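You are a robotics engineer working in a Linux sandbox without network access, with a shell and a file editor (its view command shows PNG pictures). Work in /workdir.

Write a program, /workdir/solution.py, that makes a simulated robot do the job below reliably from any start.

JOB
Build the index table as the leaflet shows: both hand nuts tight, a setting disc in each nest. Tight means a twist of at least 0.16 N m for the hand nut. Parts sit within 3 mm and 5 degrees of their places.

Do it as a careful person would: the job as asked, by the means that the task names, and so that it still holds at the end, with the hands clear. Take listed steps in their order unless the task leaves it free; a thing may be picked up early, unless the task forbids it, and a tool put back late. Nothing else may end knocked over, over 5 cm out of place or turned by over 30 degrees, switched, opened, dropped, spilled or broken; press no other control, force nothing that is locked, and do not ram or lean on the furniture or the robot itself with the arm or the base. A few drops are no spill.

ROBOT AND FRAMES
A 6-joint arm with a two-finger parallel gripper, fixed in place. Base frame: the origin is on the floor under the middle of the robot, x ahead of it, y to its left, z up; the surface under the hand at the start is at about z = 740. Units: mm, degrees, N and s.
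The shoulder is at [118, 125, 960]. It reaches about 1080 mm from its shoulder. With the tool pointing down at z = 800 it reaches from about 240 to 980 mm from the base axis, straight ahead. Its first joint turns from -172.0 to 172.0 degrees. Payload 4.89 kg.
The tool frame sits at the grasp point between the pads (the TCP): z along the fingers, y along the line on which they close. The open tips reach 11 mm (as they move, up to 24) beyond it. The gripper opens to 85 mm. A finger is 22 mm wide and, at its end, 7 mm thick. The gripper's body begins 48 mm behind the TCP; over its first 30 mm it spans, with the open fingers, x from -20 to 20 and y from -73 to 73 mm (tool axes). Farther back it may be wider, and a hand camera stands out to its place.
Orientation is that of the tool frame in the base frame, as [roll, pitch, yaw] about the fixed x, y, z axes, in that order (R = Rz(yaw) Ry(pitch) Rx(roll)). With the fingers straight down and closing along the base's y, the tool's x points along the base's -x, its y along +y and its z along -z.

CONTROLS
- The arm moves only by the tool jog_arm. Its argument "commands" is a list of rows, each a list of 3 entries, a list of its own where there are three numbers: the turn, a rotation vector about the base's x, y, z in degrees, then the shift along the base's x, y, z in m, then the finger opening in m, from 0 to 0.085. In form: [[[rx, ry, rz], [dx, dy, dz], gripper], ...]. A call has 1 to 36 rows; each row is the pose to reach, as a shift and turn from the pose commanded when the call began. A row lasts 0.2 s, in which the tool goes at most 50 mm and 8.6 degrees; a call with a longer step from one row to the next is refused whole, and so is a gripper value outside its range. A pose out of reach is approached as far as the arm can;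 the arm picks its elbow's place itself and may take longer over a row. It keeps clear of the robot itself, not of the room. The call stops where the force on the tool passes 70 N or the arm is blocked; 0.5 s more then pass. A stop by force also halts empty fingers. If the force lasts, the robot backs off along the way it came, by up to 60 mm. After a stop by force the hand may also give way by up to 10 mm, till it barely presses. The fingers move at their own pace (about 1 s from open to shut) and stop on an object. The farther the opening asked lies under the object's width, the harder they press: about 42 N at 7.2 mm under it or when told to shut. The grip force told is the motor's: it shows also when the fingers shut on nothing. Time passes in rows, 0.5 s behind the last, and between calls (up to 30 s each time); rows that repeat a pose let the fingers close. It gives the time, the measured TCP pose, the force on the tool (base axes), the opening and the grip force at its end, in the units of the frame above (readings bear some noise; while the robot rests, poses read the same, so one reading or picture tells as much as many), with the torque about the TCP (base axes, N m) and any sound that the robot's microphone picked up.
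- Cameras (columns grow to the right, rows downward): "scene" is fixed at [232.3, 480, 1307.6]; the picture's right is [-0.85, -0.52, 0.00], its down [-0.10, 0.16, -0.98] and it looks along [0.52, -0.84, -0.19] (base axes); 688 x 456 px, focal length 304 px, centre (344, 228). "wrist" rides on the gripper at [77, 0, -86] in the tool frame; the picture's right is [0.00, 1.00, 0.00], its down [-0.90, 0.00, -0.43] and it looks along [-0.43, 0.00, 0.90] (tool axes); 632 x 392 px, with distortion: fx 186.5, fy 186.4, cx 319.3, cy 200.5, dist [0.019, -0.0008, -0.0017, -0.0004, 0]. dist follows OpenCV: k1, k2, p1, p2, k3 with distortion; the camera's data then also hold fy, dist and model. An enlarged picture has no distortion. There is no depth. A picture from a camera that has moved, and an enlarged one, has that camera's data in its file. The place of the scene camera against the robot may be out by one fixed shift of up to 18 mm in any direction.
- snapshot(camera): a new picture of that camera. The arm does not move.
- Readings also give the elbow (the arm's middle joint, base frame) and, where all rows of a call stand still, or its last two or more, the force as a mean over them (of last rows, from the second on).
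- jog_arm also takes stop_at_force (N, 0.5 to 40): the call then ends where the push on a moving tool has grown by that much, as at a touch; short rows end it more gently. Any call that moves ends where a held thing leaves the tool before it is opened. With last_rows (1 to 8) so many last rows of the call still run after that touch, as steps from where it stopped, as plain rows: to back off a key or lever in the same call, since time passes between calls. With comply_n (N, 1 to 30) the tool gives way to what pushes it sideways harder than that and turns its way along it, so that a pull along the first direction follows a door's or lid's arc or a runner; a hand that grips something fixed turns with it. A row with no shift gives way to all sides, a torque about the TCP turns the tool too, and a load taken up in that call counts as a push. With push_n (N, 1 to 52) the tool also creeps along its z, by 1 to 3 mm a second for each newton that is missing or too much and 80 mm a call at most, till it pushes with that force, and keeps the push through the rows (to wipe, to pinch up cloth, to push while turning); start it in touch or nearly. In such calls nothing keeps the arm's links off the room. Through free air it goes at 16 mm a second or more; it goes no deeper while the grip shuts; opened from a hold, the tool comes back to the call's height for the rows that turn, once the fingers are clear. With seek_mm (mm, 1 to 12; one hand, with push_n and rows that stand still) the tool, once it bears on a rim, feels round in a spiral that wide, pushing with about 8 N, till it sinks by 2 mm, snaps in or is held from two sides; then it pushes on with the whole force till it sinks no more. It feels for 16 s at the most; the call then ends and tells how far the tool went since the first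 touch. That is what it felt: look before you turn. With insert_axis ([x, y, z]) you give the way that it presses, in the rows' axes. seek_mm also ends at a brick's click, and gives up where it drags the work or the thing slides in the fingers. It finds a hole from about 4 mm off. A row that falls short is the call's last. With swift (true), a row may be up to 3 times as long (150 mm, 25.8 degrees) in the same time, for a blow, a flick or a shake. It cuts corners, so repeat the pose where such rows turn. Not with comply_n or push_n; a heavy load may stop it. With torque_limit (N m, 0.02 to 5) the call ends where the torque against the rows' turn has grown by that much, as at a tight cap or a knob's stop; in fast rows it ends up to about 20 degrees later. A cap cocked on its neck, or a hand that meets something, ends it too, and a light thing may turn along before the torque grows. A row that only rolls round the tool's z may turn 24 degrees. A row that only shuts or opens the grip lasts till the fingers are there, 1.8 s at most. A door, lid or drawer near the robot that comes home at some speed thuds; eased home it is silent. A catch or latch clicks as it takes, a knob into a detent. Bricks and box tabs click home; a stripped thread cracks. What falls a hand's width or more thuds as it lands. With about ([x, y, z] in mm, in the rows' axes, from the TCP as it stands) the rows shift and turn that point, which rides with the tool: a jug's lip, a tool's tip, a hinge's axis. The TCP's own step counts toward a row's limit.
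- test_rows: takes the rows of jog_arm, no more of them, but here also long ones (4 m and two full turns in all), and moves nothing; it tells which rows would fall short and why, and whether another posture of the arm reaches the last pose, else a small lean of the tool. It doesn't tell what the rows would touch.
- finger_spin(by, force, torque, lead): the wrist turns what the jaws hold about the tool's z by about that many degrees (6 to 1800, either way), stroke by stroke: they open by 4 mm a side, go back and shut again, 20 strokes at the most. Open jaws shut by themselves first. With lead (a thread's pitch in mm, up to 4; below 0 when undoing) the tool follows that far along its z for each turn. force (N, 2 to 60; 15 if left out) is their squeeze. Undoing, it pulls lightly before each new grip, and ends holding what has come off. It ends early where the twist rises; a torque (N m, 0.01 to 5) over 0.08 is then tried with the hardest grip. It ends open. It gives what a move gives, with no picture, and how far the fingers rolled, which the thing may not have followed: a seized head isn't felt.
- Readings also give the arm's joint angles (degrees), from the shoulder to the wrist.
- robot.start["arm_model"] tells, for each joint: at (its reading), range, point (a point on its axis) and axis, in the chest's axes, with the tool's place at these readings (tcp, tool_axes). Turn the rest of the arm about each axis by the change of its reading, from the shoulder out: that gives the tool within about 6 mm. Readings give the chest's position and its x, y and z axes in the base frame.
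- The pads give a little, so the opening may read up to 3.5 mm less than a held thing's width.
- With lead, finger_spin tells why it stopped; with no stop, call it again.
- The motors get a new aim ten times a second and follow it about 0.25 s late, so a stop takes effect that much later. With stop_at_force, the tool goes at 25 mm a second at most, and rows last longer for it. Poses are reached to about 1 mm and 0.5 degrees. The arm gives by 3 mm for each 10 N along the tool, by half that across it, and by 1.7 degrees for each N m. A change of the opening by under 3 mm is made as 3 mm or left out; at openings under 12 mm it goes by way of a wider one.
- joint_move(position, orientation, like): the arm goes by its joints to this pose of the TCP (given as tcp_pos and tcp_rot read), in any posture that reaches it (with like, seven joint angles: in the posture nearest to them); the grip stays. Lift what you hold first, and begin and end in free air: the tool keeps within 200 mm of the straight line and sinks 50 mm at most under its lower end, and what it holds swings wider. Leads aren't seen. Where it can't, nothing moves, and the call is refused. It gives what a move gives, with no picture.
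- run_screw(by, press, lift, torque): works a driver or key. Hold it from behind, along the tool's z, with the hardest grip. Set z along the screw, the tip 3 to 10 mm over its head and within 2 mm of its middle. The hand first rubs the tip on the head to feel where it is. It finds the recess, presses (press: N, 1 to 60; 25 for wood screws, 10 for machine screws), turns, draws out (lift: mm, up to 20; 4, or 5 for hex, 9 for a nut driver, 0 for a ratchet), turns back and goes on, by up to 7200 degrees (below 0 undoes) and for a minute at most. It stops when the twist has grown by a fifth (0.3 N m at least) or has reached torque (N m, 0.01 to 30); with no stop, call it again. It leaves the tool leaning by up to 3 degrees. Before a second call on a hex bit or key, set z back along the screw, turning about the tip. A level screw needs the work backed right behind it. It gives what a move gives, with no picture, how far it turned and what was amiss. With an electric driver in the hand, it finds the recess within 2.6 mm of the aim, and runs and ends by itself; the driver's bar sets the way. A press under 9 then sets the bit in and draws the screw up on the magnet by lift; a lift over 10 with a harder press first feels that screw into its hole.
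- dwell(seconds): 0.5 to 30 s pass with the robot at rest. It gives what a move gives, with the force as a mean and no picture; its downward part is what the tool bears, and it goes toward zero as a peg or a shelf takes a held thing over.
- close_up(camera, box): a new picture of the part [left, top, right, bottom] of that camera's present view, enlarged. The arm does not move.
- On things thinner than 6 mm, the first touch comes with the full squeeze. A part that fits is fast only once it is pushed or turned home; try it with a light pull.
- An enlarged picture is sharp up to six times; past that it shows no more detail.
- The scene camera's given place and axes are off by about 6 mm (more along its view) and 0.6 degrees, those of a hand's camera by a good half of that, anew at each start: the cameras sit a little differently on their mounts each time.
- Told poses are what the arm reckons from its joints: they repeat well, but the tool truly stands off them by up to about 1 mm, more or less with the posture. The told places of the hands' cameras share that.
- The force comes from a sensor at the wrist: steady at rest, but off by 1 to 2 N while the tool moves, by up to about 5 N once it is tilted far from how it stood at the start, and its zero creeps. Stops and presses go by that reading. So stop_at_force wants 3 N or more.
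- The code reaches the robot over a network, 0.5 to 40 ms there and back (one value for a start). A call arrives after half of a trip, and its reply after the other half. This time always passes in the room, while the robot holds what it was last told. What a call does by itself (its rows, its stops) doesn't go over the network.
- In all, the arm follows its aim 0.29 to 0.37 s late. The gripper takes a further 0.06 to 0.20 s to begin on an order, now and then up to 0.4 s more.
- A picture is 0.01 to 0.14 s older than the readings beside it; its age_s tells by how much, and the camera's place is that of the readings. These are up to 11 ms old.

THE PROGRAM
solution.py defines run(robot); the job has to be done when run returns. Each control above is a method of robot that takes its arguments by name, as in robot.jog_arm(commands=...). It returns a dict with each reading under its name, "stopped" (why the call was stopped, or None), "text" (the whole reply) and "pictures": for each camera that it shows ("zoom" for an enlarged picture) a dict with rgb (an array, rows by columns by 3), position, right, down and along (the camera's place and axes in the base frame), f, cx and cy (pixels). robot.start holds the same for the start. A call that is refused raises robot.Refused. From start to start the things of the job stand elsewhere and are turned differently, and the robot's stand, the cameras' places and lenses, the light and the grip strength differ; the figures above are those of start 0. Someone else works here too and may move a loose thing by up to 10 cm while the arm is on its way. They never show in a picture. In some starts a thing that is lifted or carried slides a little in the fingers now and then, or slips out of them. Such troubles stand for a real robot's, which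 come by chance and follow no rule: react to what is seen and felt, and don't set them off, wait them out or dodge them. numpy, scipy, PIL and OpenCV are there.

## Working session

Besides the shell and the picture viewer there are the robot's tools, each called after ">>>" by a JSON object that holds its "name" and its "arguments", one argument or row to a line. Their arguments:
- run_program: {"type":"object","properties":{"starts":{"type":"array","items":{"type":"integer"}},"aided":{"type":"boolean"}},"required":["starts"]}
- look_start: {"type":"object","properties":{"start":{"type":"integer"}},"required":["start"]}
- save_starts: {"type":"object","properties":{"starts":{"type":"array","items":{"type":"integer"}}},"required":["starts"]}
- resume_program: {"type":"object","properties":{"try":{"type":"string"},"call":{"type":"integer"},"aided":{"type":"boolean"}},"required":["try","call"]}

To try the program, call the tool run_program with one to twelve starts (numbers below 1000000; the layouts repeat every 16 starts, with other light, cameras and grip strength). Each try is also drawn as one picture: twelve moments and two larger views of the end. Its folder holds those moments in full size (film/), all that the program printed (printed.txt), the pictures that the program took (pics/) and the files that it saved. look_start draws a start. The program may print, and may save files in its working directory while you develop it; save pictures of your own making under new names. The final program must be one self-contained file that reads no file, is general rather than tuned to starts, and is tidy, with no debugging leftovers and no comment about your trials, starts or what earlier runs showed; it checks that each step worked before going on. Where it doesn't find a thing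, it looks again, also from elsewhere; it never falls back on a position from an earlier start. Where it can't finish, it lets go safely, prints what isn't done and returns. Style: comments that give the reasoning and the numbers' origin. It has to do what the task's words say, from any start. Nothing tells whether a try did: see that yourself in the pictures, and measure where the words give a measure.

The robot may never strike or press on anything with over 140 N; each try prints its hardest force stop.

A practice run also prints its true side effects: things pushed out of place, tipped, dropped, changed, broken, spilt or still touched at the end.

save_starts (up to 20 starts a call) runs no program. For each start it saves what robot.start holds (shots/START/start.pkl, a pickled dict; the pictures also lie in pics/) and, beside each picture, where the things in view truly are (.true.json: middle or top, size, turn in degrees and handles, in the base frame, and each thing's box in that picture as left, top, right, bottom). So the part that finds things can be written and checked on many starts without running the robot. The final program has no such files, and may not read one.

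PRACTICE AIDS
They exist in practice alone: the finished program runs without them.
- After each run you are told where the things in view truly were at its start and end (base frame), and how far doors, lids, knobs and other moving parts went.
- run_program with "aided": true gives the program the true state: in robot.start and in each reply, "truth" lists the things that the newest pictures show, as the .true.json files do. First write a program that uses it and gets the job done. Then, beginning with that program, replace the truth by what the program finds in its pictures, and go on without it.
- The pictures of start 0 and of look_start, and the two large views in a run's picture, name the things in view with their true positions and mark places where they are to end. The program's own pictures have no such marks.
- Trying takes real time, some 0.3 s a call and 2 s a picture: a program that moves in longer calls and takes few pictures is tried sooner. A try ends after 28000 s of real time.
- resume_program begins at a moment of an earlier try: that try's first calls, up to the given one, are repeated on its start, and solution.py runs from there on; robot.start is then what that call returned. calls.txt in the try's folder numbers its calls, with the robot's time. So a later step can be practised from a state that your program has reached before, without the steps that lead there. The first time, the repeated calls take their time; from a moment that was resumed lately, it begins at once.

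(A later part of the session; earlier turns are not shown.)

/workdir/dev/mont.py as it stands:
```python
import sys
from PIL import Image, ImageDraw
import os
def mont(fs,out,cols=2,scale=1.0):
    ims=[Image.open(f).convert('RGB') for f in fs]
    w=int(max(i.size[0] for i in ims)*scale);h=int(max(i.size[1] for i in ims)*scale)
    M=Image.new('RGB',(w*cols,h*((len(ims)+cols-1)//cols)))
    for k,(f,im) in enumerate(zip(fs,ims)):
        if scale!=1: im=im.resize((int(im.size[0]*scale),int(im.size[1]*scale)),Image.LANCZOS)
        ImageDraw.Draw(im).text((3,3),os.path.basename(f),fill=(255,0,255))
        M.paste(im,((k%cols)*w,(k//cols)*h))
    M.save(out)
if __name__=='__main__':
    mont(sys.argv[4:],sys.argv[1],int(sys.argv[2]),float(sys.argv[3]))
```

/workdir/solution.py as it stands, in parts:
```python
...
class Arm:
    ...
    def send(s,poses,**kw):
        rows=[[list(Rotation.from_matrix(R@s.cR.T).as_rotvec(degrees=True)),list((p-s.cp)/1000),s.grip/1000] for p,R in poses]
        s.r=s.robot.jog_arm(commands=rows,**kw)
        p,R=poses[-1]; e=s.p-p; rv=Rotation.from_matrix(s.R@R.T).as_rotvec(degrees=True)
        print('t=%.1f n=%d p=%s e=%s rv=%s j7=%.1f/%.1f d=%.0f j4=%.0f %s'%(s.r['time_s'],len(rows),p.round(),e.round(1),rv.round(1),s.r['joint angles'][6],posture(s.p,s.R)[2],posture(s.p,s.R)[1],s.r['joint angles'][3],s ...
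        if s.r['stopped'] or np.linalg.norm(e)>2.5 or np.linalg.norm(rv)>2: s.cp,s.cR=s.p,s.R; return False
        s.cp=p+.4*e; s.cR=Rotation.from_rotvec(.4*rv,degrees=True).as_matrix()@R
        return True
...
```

```bash
cd /workdir; sed -i "s/^        print('t=%.1f n=%d/        0 and print('t=%.1f n=%d/" solution.py; python3 dev/mont.py pics/a.png 3 1 $(ls runs/013_start1/pics/*.png | sed -n '3,14p')
```

```text
(no output)
```

>>> {"name": "run_program", "arguments": {
  "starts": [0,2,4,5,6,7,8,12],
  "aided": true
}}

```text
start 0: the program ran to its end; ended at 151 s after 108 calls; force stops 0; side effects: none; picture: runs/014_start0/film.png
truly, at the start (base frame, mm): bed plate middle [569.0, -499.0, 788.0], turned -135.0 degrees; short bush middle [418.0, -468.0, 745.0], turned -4.0 degrees; tall bush middle [525.0, -370.0, 748.0], turned 145.0 degrees; driver wheel middle [278.0, -668.0, 759.0], turned -130.0 degrees; star wheel middle [420.0, -814.0, 755.0], turned -38.0 degrees; toothed pulley middle [619.0, -663.0, 750.0], turned -164.0 degrees; dial plate middle [714.0, -206.0, 753.0], turned -17.0 degrees; disc nest middle [924.0, -320.0, 748.0], turned -65.0 degrees; setting disc middle [179.0, -769.0, 746.0], turned 38.0 degrees; disc nest middle [909.0, -84.0, 748.0], turned -22.0 degrees; setting disc middle [461.0, -954.0, 746.0], turned 161.0 degrees; disc nest middle [949.0, -184.0, 748.0], turned -151.0 degrees; setting disc middle [205.0, -879.0, 746.0], turned -129.0 degrees; disc nest middle [937.0, -499.0, 748.0], turned -10.0 degrees; setting disc middle [361.0, -943.0, 746.0], turned 30.0 degrees; hand nut middle [459.0, -420.0, 750.0], turned 65.0 degrees
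truly, at the end (base frame, mm): bed plate middle [569.0, -499.0, 788.0], turned -135.0 degrees; short bush middle [418.0, -468.0, 745.0], turned -4.0 degrees; tall bush middle [525.0, -370.0, 748.0], turned 145.0 degrees; driver wheel middle [278.0, -668.0, 759.0], turned -130.0 degrees; star wheel middle [420.0, -814.0, 755.0], turned -38.0 degrees; toothed pulley middle [619.0, -663.0, 750.0], turned -164.0 degrees; dial plate middle [714.0, -206.0, 753.0], turned -17.0 degrees; disc nest middle [924.0, -320.0, 748.0], turned -65.0 degrees; setting disc middle [179.0, -769.0, 746.0], turned 38.0 degrees; disc nest middle [909.0, -84.0, 748.0], turned -22.0 degrees; setting disc middle [461.0, -954.0, 746.0], turned 161.0 degrees; disc nest middle [949.0, -184.0, 748.0], turned -151.0 degrees; setting disc middle [205.0, -879.0, 746.0], turned -129.0 degrees; disc nest middle [937.0, -499.0, 748.0], turned -10.0 degrees; setting disc middle [361.0, -943.0, 746.0], turned 30.0 degrees; hand nut middle [459.0, -420.0, 750.0], turned 65.0 degrees

start 2: the program ran to its end; ended at 123 s after 101 calls; force stops 0; side effects: none; picture: runs/014_start2/film.png
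truly, at the start (base frame, mm): bed plate middle [475.0, -461.0, 788.0], turned -135.0 degrees; short bush middle [283.0, -351.0, 745.0], turned 46.0 degrees; tall bush middle [388.0, -221.0, 748.0], turned -139.0 degrees; driver wheel middle [207.0, -564.0, 759.0], turned -131.0 degrees; star wheel middle [296.0, -749.0, 755.0], turned -142.0 degrees; toothed pulley middle [344.0, -417.0, 750.0], turned 105.0 degrees; dial plate middle [583.0, -195.0, 753.0], turned -135.0 degrees; disc nest middle [824.0, -365.0, 748.0], turned -20.0 degrees; setting disc middle [89.0, -643.0, 746.0], turned 150.0 degrees; disc nest middle [388.0, -321.0, 748.0], turned -12.0 degrees; setting disc middle [153.0, -724.0, 746.0], turned -15.0 degrees; disc nest middle [814.0, -183.0, 748.0], turned 67.0 degrees; setting disc middle [187.0, -812.0, 746.0], turned -46.0 degrees; disc nest middle [665.0, -77.0, 748.0], turned 160.0 degrees; setting disc middle [365.0, -900.0, 746.0], turned 96.0 degrees; hand nut middle [57.0, -567.0, 750.0], turned 118.0 degrees
truly, at the end (base frame, mm): bed plate middle [475.0, -461.0, 788.0], turned -135.0 degrees; short bush middle [283.0, -351.0, 745.0], turned 46.0 degrees; tall bush middle [388.0, -221.0, 748.0], turned -139.0 degrees; driver wheel middle [207.0, -564.0, 759.0], turned -131.0 degrees; star wheel middle [296.0, -749.0, 755.0], turned -142.0 degrees; toothed pulley middle [344.0, -417.0, 750.0], turned 105.0 degrees; dial plate middle [583.0, -195.0, 753.0], turned -135.0 degrees; disc nest middle [824.0, -365.0, 748.0], turned -20.0 degrees; setting disc middle [89.0, -643.0, 746.0], turned 150.0 degrees; disc nest middle [388.0, -321.0, 748.0], turned -12.0 degrees; setting disc middle [153.0, -724.0, 746.0], turned -15.0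 degrees; disc nest middle [814.0, -183.0, 748.0], turned 67.0 degrees; setting disc middle [187.0, -812.0, 746.0], turned -46.0 degrees; disc nest middle [665.0, -77.0, 748.0], turned 160.0 degrees; setting disc middle [365.0, -900.0, 746.0], turned 96.0 degrees; hand nut middle [57.0, -567.0, 750.0], turned 118.0 degrees

start 4: the program ran to its end; ended at 126 s after 100 calls; force stops 0; side effects: none; picture: runs/014_start4/film.png
truly, at the start (base frame, mm): bed plate middle [505.0, -515.0, 788.0], turned -132.0 degrees; short bush middle [460.0, -290.0, 745.0], turned 110.0 degrees; tall bush middle [331.0, -325.0, 748.0], turned -167.0 degrees; driver wheel middle [150.0, -559.0, 759.0], turned -34.0 degrees; star wheel middle [339.0, -697.0, 755.0], turned -119.0 degrees; toothed pulley middle [238.0, -455.0, 750.0], turned 50.0 degrees; dial plate middle [604.0, -207.0, 753.0], turned -137.0 degrees; disc nest middle [934.0, -372.0, 748.0], turned 15.0 degrees; setting disc middle [212.0, -735.0, 746.0], turned 41.0 degrees; disc nest middle [423.0, -367.0, 748.0], turned -130.0 degrees; setting disc middle [65.0, -806.0, 746.0], turned -162.0 degrees; disc nest middle [787.0, -143.0, 748.0], turned 55.0 degrees; setting disc middle [297.0, -971.0, 746.0], turned -105.0 degrees; disc nest middle [717.0, -35.0, 748.0], turned 31.0 degrees; setting disc middle [302.0, -834.0, 746.0], turned 61.0 degrees; hand nut middle [93.0, -717.0, 750.0], turned -6.0 degrees
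truly, at the end (base frame, mm): bed plate middle [505.0, -515.0, 788.0], turned -132.0 degrees; short bush middle [460.0, -290.0, 745.0], turned 110.0 degrees; tall bush middle [331.0, -325.0, 748.0], turned -167.0 degrees; driver wheel middle [150.0, -559.0, 759.0], turned -34.0 degrees; star wheel middle [339.0, -697.0, 755.0], turned -119.0 degrees; toothed pulley middle [238.0, -455.0, 750.0], turned 50.0 degrees; dial plate middle [604.0, -207.0, 753.0], turned -137.0 degrees; disc nest middle [934.0, -372.0, 748.0], turned 15.0 degrees; setting disc middle [212.0, -735.0, 746.0], turned 41.0 degrees; disc nest middle [423.0, -367.0, 748.0], turned -130.0 degrees; setting disc middle [65.0, -806.0, 746.0], turned -162.0 degrees; disc nest middle [787.0, -143.0, 748.0], turned 55.0 degrees; setting disc middle [297.0, -971.0, 746.0], turned -105.0 degrees; disc nest middle [717.0, -35.0, 748.0], turned 31.0 degrees; setting disc middle [302.0, -834.0, 746.0], turned 61.0 degrees; hand nut middle [93.0, -717.0, 750.0], turned -6.0 degrees

start 5: the program ran to its end; ended at 131 s after 103 calls; force stops 0; side effects: none; picture: runs/014_start5/film.png
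truly, at the start (base frame, mm): bed plate middle [475.0, -542.0, 788.0], turned -130.0 degrees; short bush middle [470.0, -718.0, 745.0], turned -26.0 degrees; tall bush middle [397.0, -395.0, 748.0], turned 116.0 degrees; driver wheel middle [132.0, -655.0, 759.0], turned -21.0 degrees; star wheel middle [352.0, -772.0, 755.0], turned -130.0 degrees; toothed pulley middle [347.0, -421.0, 750.0], turned 44.0 degrees; dial plate middle [581.0, -257.0, 753.0], turned -129.0 degrees; disc nest middle [778.0, -123.0, 748.0], turned -74.0 degrees; setting disc middle [56.0, -802.0, 746.0], turned -84.0 degrees; disc nest middle [804.0, -480.0, 748.0], turned -24.0 degrees; setting disc middle [219.0, -802.0, 746.0], turned -126.0 degrees; disc nest middle [758.0, -301.0, 748.0], turned 61.0 degrees; setting disc middle [382.0, -968.0, 746.0], turned 60.0 degrees; disc nest middle [703.0, -423.0, 748.0], turned -42.0 degrees; setting disc middle [292.0, -929.0, 746.0], turned -154.0 degrees; hand nut middle [206.0, -519.0, 750.0], turned 133.0 degrees
truly, at the end (base frame, mm): bed plate middle [475.0, -542.0, 788.0], turned -130.0 degrees; short bush middle [470.0, -718.0, 745.0], turned -26.0 degrees; tall bush middle [397.0, -395.0, 748.0], turned 116.0 degrees; driver wheel middle [132.0, -655.0, 759.0], turned -21.0 degrees; star wheel middle [352.0, -772.0, 755.0], turned -130.0 degrees; toothed pulley middle [347.0, -421.0, 750.0], turned 44.0 degrees; dial plate middle [581.0, -257.0, 753.0], turned -129.0 degrees; disc nest middle [778.0, -123.0, 748.0], turned -74.0 degrees; setting disc middle [56.0, -802.0, 746.0], turned -84.0 degrees; disc nest middle [804.0, -480.0, 748.0], turned -24.0 degrees; setting disc middle [219.0, -802.0, 746.0], turned -126.0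 degrees; disc nest middle [758.0, -301.0, 748.0], turned 61.0 degrees; setting disc middle [382.0, -968.0, 746.0], turned 60.0 degrees; disc nest middle [703.0, -423.0, 748.0], turned -42.0 degrees; setting disc middle [292.0, -929.0, 746.0], turned -154.0 degrees; hand nut middle [206.0, -519.0, 750.0], turned 133.0 degrees

start 6: the program ran to its end; ended at 125 s after 103 calls; force stops 0; side effects: none; picture: runs/014_start6/film.png
truly, at the start (base frame, mm): bed plate middle [502.0, -498.0, 788.0], turned -137.0 degrees; short bush middle [695.0, -490.0, 745.0], turned 46.0 degrees; tall bush middle [478.0, -301.0, 748.0], turned -100.0 degrees; driver wheel middle [226.0, -604.0, 759.0], turned -136.0 degrees; star wheel middle [355.0, -729.0, 755.0], turned -127.0 degrees; toothed pulley middle [273.0, -478.0, 750.0], turned -65.0 degrees; dial plate middle [651.0, -175.0, 753.0], turned 40.0 degrees; disc nest middle [699.0, -362.0, 748.0], turned 23.0 degrees; setting disc middle [182.0, -867.0, 746.0], turned -17.0 degrees; disc nest middle [843.0, -399.0, 748.0], turned 37.0 degrees; setting disc middle [427.0, -883.0, 746.0], turned 179.0 degrees; disc nest middle [758.0, -77.0, 748.0], turned 127.0 degrees; setting disc middle [157.0, -731.0, 746.0], turned 172.0 degrees; disc nest middle [822.0, -306.0, 748.0], turned 39.0 degrees; setting disc middle [581.0, -592.0, 746.0], turned -40.0 degrees; hand nut middle [117.0, -665.0, 750.0], turned -136.0 degrees
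truly, at the end (base frame, mm): bed plate middle [502.0, -498.0, 788.0], turned -137.0 degrees; short bush middle [695.0, -490.0, 745.0], turned 46.0 degrees; tall bush middle [478.0, -301.0, 748.0], turned -100.0 degrees; driver wheel middle [226.0, -604.0, 759.0], turned -136.0 degrees; star wheel middle [355.0, -729.0, 755.0], turned -127.0 degrees; toothed pulley middle [273.0, -478.0, 750.0], turned -65.0 degrees; dial plate middle [651.0, -175.0, 753.0], turned 40.0 degrees; disc nest middle [699.0, -362.0, 748.0], turned 23.0 degrees; setting disc middle [182.0, -867.0, 746.0], turned -17.0 degrees; disc nest middle [843.0, -399.0, 748.0], turned 37.0 degrees; setting disc middle [427.0, -883.0, 746.0], turned 179.0 degrees; disc nest middle [758.0, -77.0, 748.0], turned 127.0 degrees; setting disc middle [157.0, -731.0, 746.0], turned 172.0 degrees; disc nest middle [822.0, -306.0, 748.0], turned 39.0 degrees; setting disc middle [581.0, -592.0, 746.0], turned -40.0 degrees; hand nut middle [117.0, -665.0, 750.0], turned -136.0 degrees

start 7: the program ran to its end; ended at 134 s after 103 calls; force stops 0; side effects: none; picture: runs/014_start7/film.png
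truly, at the start (base frame, mm): bed plate middle [437.0, -552.0, 788.0], turned -159.0 degrees; short bush middle [322.0, -400.0, 745.0], turned 156.0 degrees; tall bush middle [408.0, -353.0, 748.0], turned 51.0 degrees; driver wheel middle [140.0, -650.0, 759.0], turned -128.0 degrees; star wheel middle [249.0, -766.0, 755.0], turned -43.0 degrees; toothed pulley middle [291.0, -451.0, 750.0], turned -124.0 degrees; dial plate middle [557.0, -243.0, 753.0], turned 48.0 degrees; disc nest middle [861.0, -410.0, 748.0], turned 98.0 degrees; setting disc middle [106.0, -870.0, 746.0], turned 40.0 degrees; disc nest middle [637.0, -426.0, 748.0], turned -115.0 degrees; setting disc middle [-8.0, -773.0, 746.0], turned 26.0 degrees; disc nest middle [756.0, -345.0, 748.0], turned -28.0 degrees; setting disc middle [435.0, -917.0, 746.0], turned 149.0 degrees; disc nest middle [862.0, -248.0, 748.0], turned -79.0 degrees; setting disc middle [172.0, -913.0, 746.0], turned -66.0 degrees; hand nut middle [179.0, -518.0, 750.0], turned 89.0 degrees
truly, at the end (base frame, mm): bed plate middle [437.0, -552.0, 788.0], turned -159.0 degrees; short bush middle [322.0, -400.0, 745.0], turned 156.0 degrees; tall bush middle [408.0, -353.0, 748.0], turned 51.0 degrees; driver wheel middle [140.0, -650.0, 759.0], turned -128.0 degrees; star wheel middle [249.0, -766.0, 755.0], turned -43.0 degrees; toothed pulley middle [291.0, -451.0, 750.0], turned -124.0 degrees; dial plate middle [557.0, -243.0, 753.0], turned 48.0 degrees; disc nest middle [861.0, -410.0, 748.0], turned 98.0 degrees; setting disc middle [106.0, -870.0, 746.0], turned 40.0 degrees; disc nest middle [637.0, -426.0, 748.0], turned -115.0 degrees; setting disc middle [-8.0, -773.0, 746.0], turned 26.0 degrees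; disc nest middle [756.0, -345.0, 748.0], turned -28.0 degrees; setting disc middle [435.0, -917.0, 746.0], turned 149.0 degrees; disc nest middle [862.0, -248.0, 748.0], turned -79.0 degrees; setting disc middle [172.0, -913.0, 746.0], turned -66.0 degrees; hand nut middle [179.0, -518.0, 750.0], turned 89.0 degrees

start 8: the program ran to its end; ended at 126 s after 103 calls; force stops 0; side effects: none; picture: runs/014_start8/film.png
truly, at the start (base frame, mm): bed plate middle [508.0, -503.0, 788.0], turned -127.0 degrees; short bush middle [396.0, -347.0, 745.0], turned -156.0 degrees; tall bush middle [625.0, -576.0, 748.0], turned -5.0 degrees; driver wheel middle [174.0, -552.0, 759.0], turned 62.0 degrees; star wheel middle [334.0, -761.0, 755.0], turned 34.0 degrees; toothed pulley middle [441.0, -298.0, 750.0], turned 63.0 degrees; dial plate middle [650.0, -201.0, 753.0], turned -40.0 degrees; disc nest middle [719.0, -357.0, 748.0], turned 103.0 degrees; setting disc middle [73.0, -640.0, 746.0], turned -55.0 degrees; disc nest middle [816.0, -269.0, 748.0], turned -35.0 degrees; setting disc middle [145.0, -802.0, 746.0], turned -136.0 degrees; disc nest middle [873.0, -165.0, 748.0], turned 47.0 degrees; setting disc middle [224.0, -844.0, 746.0], turned -105.0 degrees; disc nest middle [913.0, -319.0, 748.0], turned 12.0 degrees; setting disc middle [106.0, -726.0, 746.0], turned 60.0 degrees; hand nut middle [531.0, -774.0, 750.0], turned 3.0 degrees
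truly, at the end (base frame, mm): bed plate middle [508.0, -503.0, 788.0], turned -127.0 degrees; short bush middle [396.0, -347.0, 745.0], turned -156.0 degrees; tall bush middle [625.0, -576.0, 748.0], turned -5.0 degrees; driver wheel middle [174.0, -552.0, 759.0], turned 62.0 degrees; star wheel middle [334.0, -761.0, 755.0], turned 34.0 degrees; toothed pulley middle [441.0, -298.0, 750.0], turned 63.0 degrees; dial plate middle [650.0, -201.0, 753.0], turned -40.0 degrees; disc nest middle [719.0, -357.0, 748.0], turned 103.0 degrees; setting disc middle [73.0, -640.0, 746.0], turned -55.0 degrees; disc nest middle [816.0, -269.0, 748.0], turned -35.0 degrees; setting disc middle [145.0, -802.0, 746.0], turned -136.0 degrees; disc nest middle [852.0, -86.0, 748.0], turned 46.0 degrees; setting disc middle [224.0, -844.0, 746.0], turned -105.0 degrees; disc nest middle [913.0, -319.0, 748.0], turned 12.0 degrees; setting disc middle [106.0, -726.0, 746.0], turned 60.0 degrees; hand nut middle [531.0, -774.0, 750.0], turned 3.0 degrees

start 12: the program ran to its end; ended at 133 s after 99 calls; force stops 0; side effects: none; picture: runs/014_start12/film.png
truly, at the start (base frame, mm): bed plate middle [423.0, -514.0, 788.0], turned -138.0 degrees; short bush middle [517.0, -330.0, 745.0], turned -132.0 degrees; tall bush middle [369.0, -277.0, 748.0], turned 72.0 degrees; driver wheel middle [151.0, -613.0, 759.0], turned -135.0 degrees; star wheel middle [304.0, -923.0, 755.0], turned -53.0 degrees; toothed pulley middle [298.0, -401.0, 750.0], turned -153.0 degrees; dial plate middle [578.0, -220.0, 753.0], turned -130.0 degrees; disc nest middle [670.0, -387.0, 748.0], turned -145.0 degrees; setting disc middle [79.0, -766.0, 746.0], turned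 102.0 degrees; disc nest middle [427.0, -322.0, 748.0], turned 43.0 degrees; setting disc middle [2.0, -825.0, 746.0], turned -94.0 degrees; disc nest middle [842.0, -372.0, 748.0], turned -19.0 degrees; setting disc middle [272.0, -737.0, 746.0], turned -119.0 degrees; disc nest middle [672.0, -82.0, 748.0], turned -58.0 degrees; setting disc middle [142.0, -944.0, 746.0], turned -22.0 degrees; hand nut middle [16.0, -657.0, 750.0], turned 72.0 degrees
truly, at the end (base frame, mm): bed plate middle [423.0, -514.0, 788.0], turned -138.0 degrees; short bush middle [517.0, -330.0, 745.0], turned -132.0 degrees; tall bush middle [369.0, -277.0, 748.0], turned 72.0 degrees; driver wheel middle [151.0, -613.0, 759.0], turned -135.0 degrees; star wheel middle [304.0, -923.0, 755.0], turned -53.0 degrees; toothed pulley middle [298.0, -401.0, 750.0], turned -153.0 degrees; dial plate middle [578.0, -220.0, 753.0], turned -130.0 degrees; disc nest middle [670.0, -387.0, 748.0], turned -145.0 degrees; setting disc middle [79.0, -766.0, 746.0], turned 102.0 degrees; disc nest middle [427.0, -322.0, 748.0], turned 43.0 degrees; setting disc middle [2.0, -825.0, 746.0], turned -94.0 degrees; disc nest middle [842.0, -372.0, 748.0], turned -19.0 degrees; setting disc middle [272.0, -737.0, 746.0], turned -119.0 degrees; disc nest middle [672.0, -82.0, 748.0], turned -58.0 degrees; setting disc middle [142.0, -944.0, 746.0], turned -22.0 degrees; hand nut middle [16.0, -657.0, 750.0], turned 72.0 degrees
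```

View /workdir/pics/a.png

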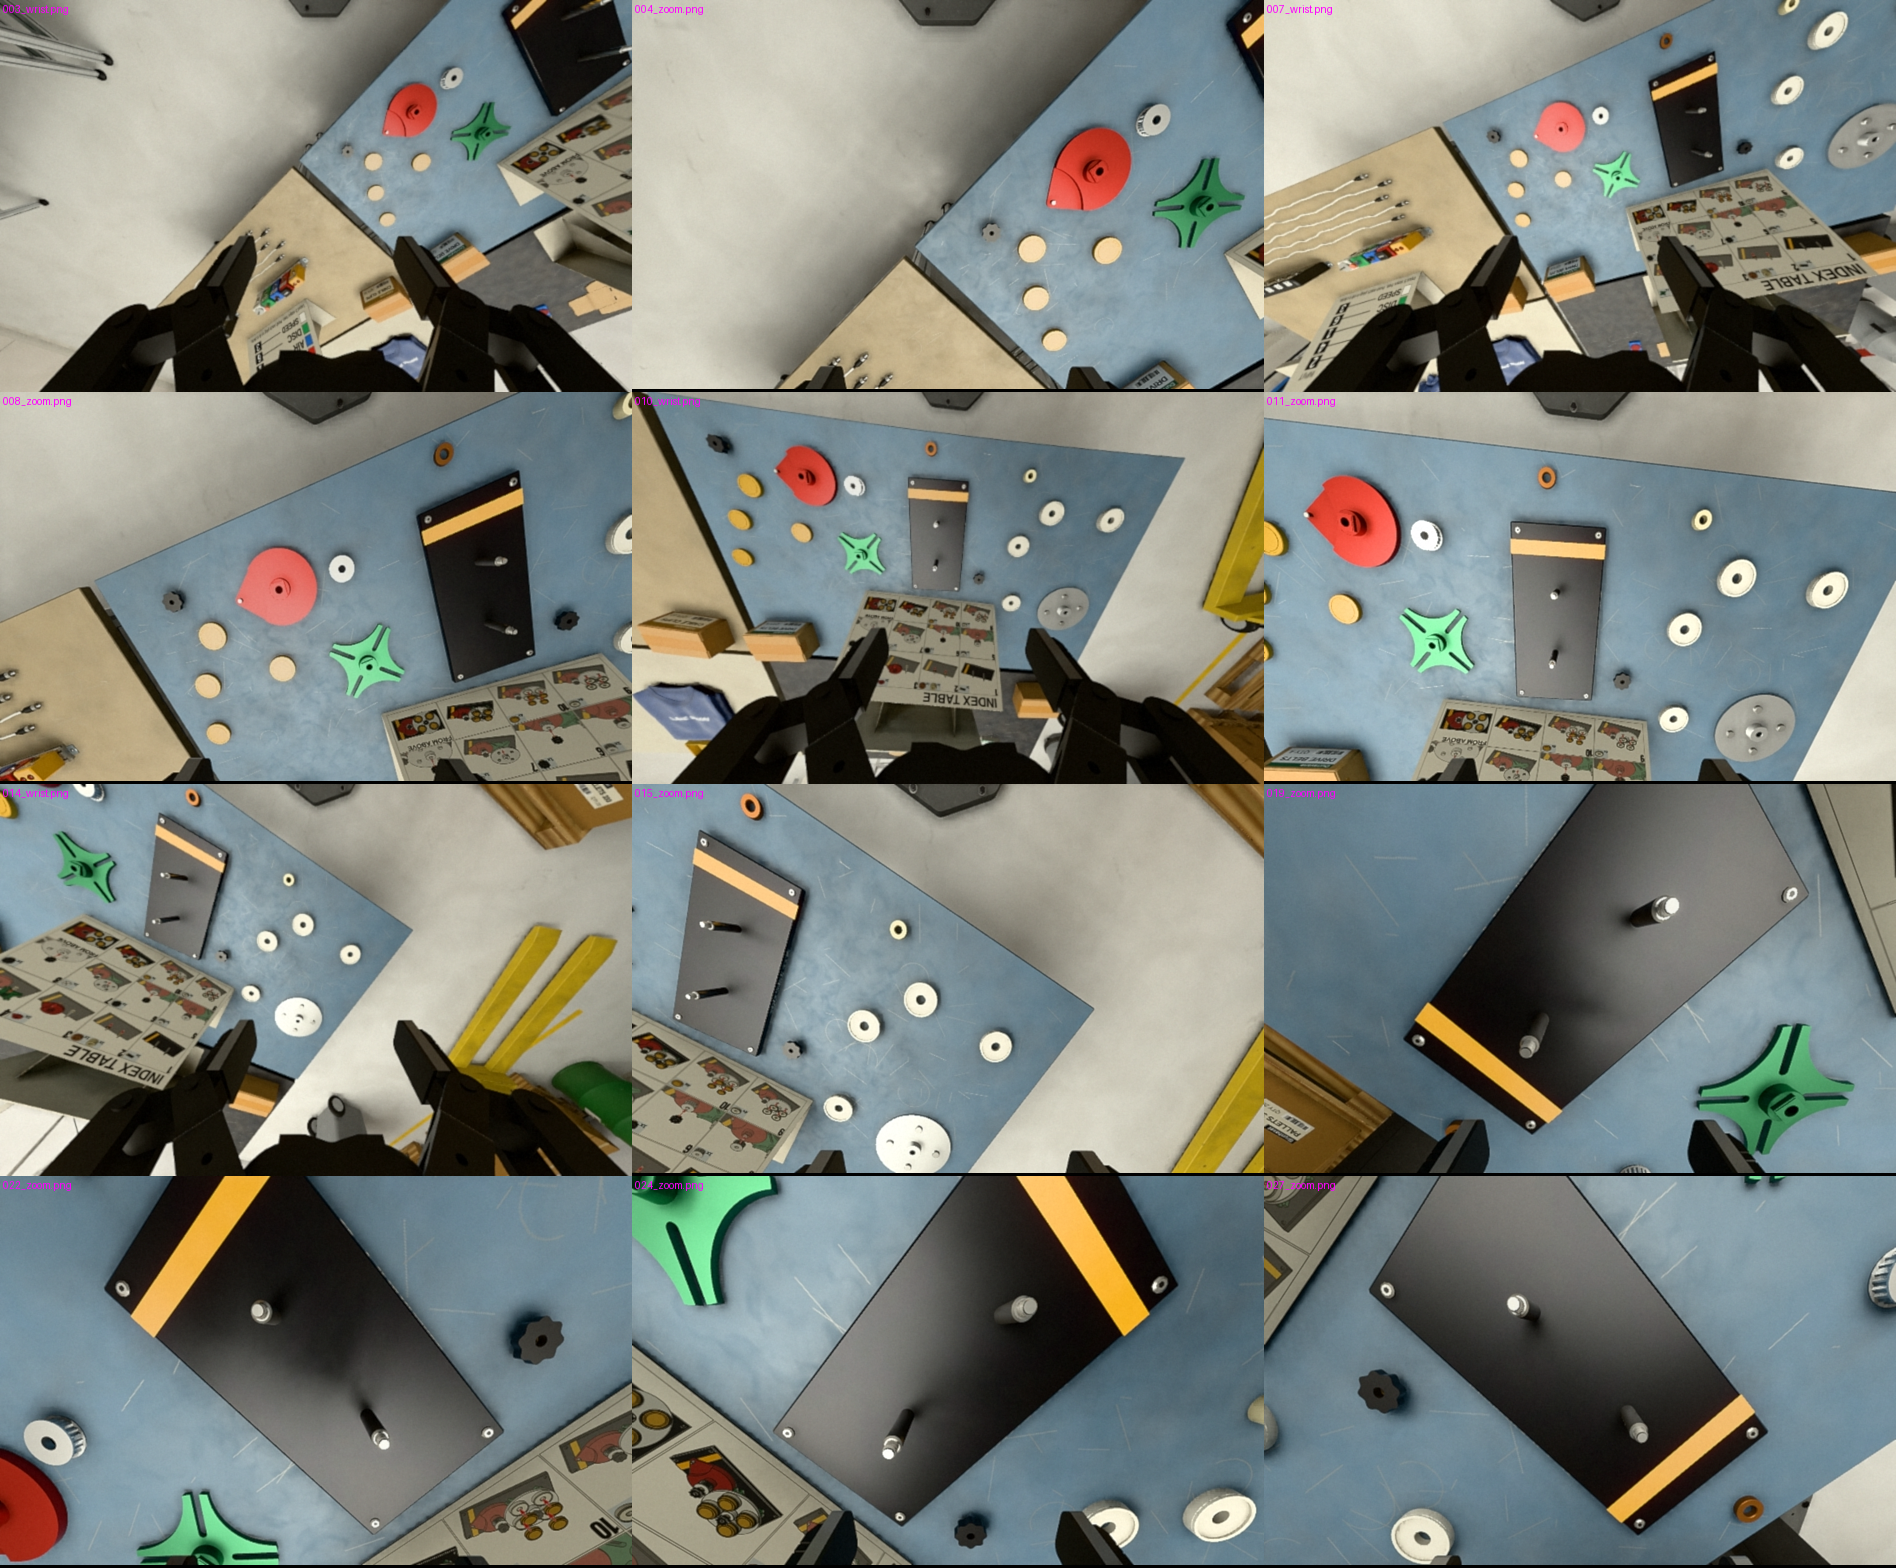

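```bash
cd /workdir; cat > dev/data.py <<'E'
import pickle,glob,numpy as np,cv2,re
def runs():
    out={}
    for f in sorted(glob.glob('/workdir/runs/01[345]_start*/log.pkl')):
        out[int(re.search(r'start(\d+)',f).group(1))]=f
    return out
def load(k): return pickle.load(open(runs()[k],'rb'))
def tile(ims,cols,w,h,out):
    M=np.zeros((h*((len(ims)+cols-1)//cols),w*cols,3),np.uint8)
    for i,im in enumerate(ims):
        s=min(w/im.shape[1],h/im.shape[0]); im=cv2.resize(im,(int(im.shape[1]*s),int(im.shape[0]*s)),interpolation=cv2.INTER_AREA if s<1 else cv2.INTER_CUBIC)
        M[(i//cols)*h:(i//cols)*h+im.shape[0],(i%cols)*w:(i%cols)*w+im.shape[1]]=im
    cv2.imwrite(out,M[...,::-1])
E
python3 - <<'E'
import sys; sys.path.insert(0,'dev')
from data import *
ims=[]
for k in runs():
    log,th=load(k)
    for n in ['short bush','tall bush','driver wheel','star wheel','toothed pulley','dial plate','hand nut','disc nest','setting disc']:
        im=[l[3]['rgb'] for l in log if l[0]=='part' and l[4]['name']==n][0]
        h,w=im.shape[:2]; ims.append(im[:,(w-h)//2:(w+h)//2])
    print(k,im.shape)
tile(ims,9,210,190,'pics/a.png')
E
```

```text
1 (389, 632, 3)
3 (389, 632, 3)
0 (389, 632, 3)
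12 (389, 632, 3)
2 (389, 632, 3)
4 (389, 632, 3)
5 (389, 632, 3)
6 (389, 632, 3)
7 (389, 632, 3)
8 (389, 632, 3)
```

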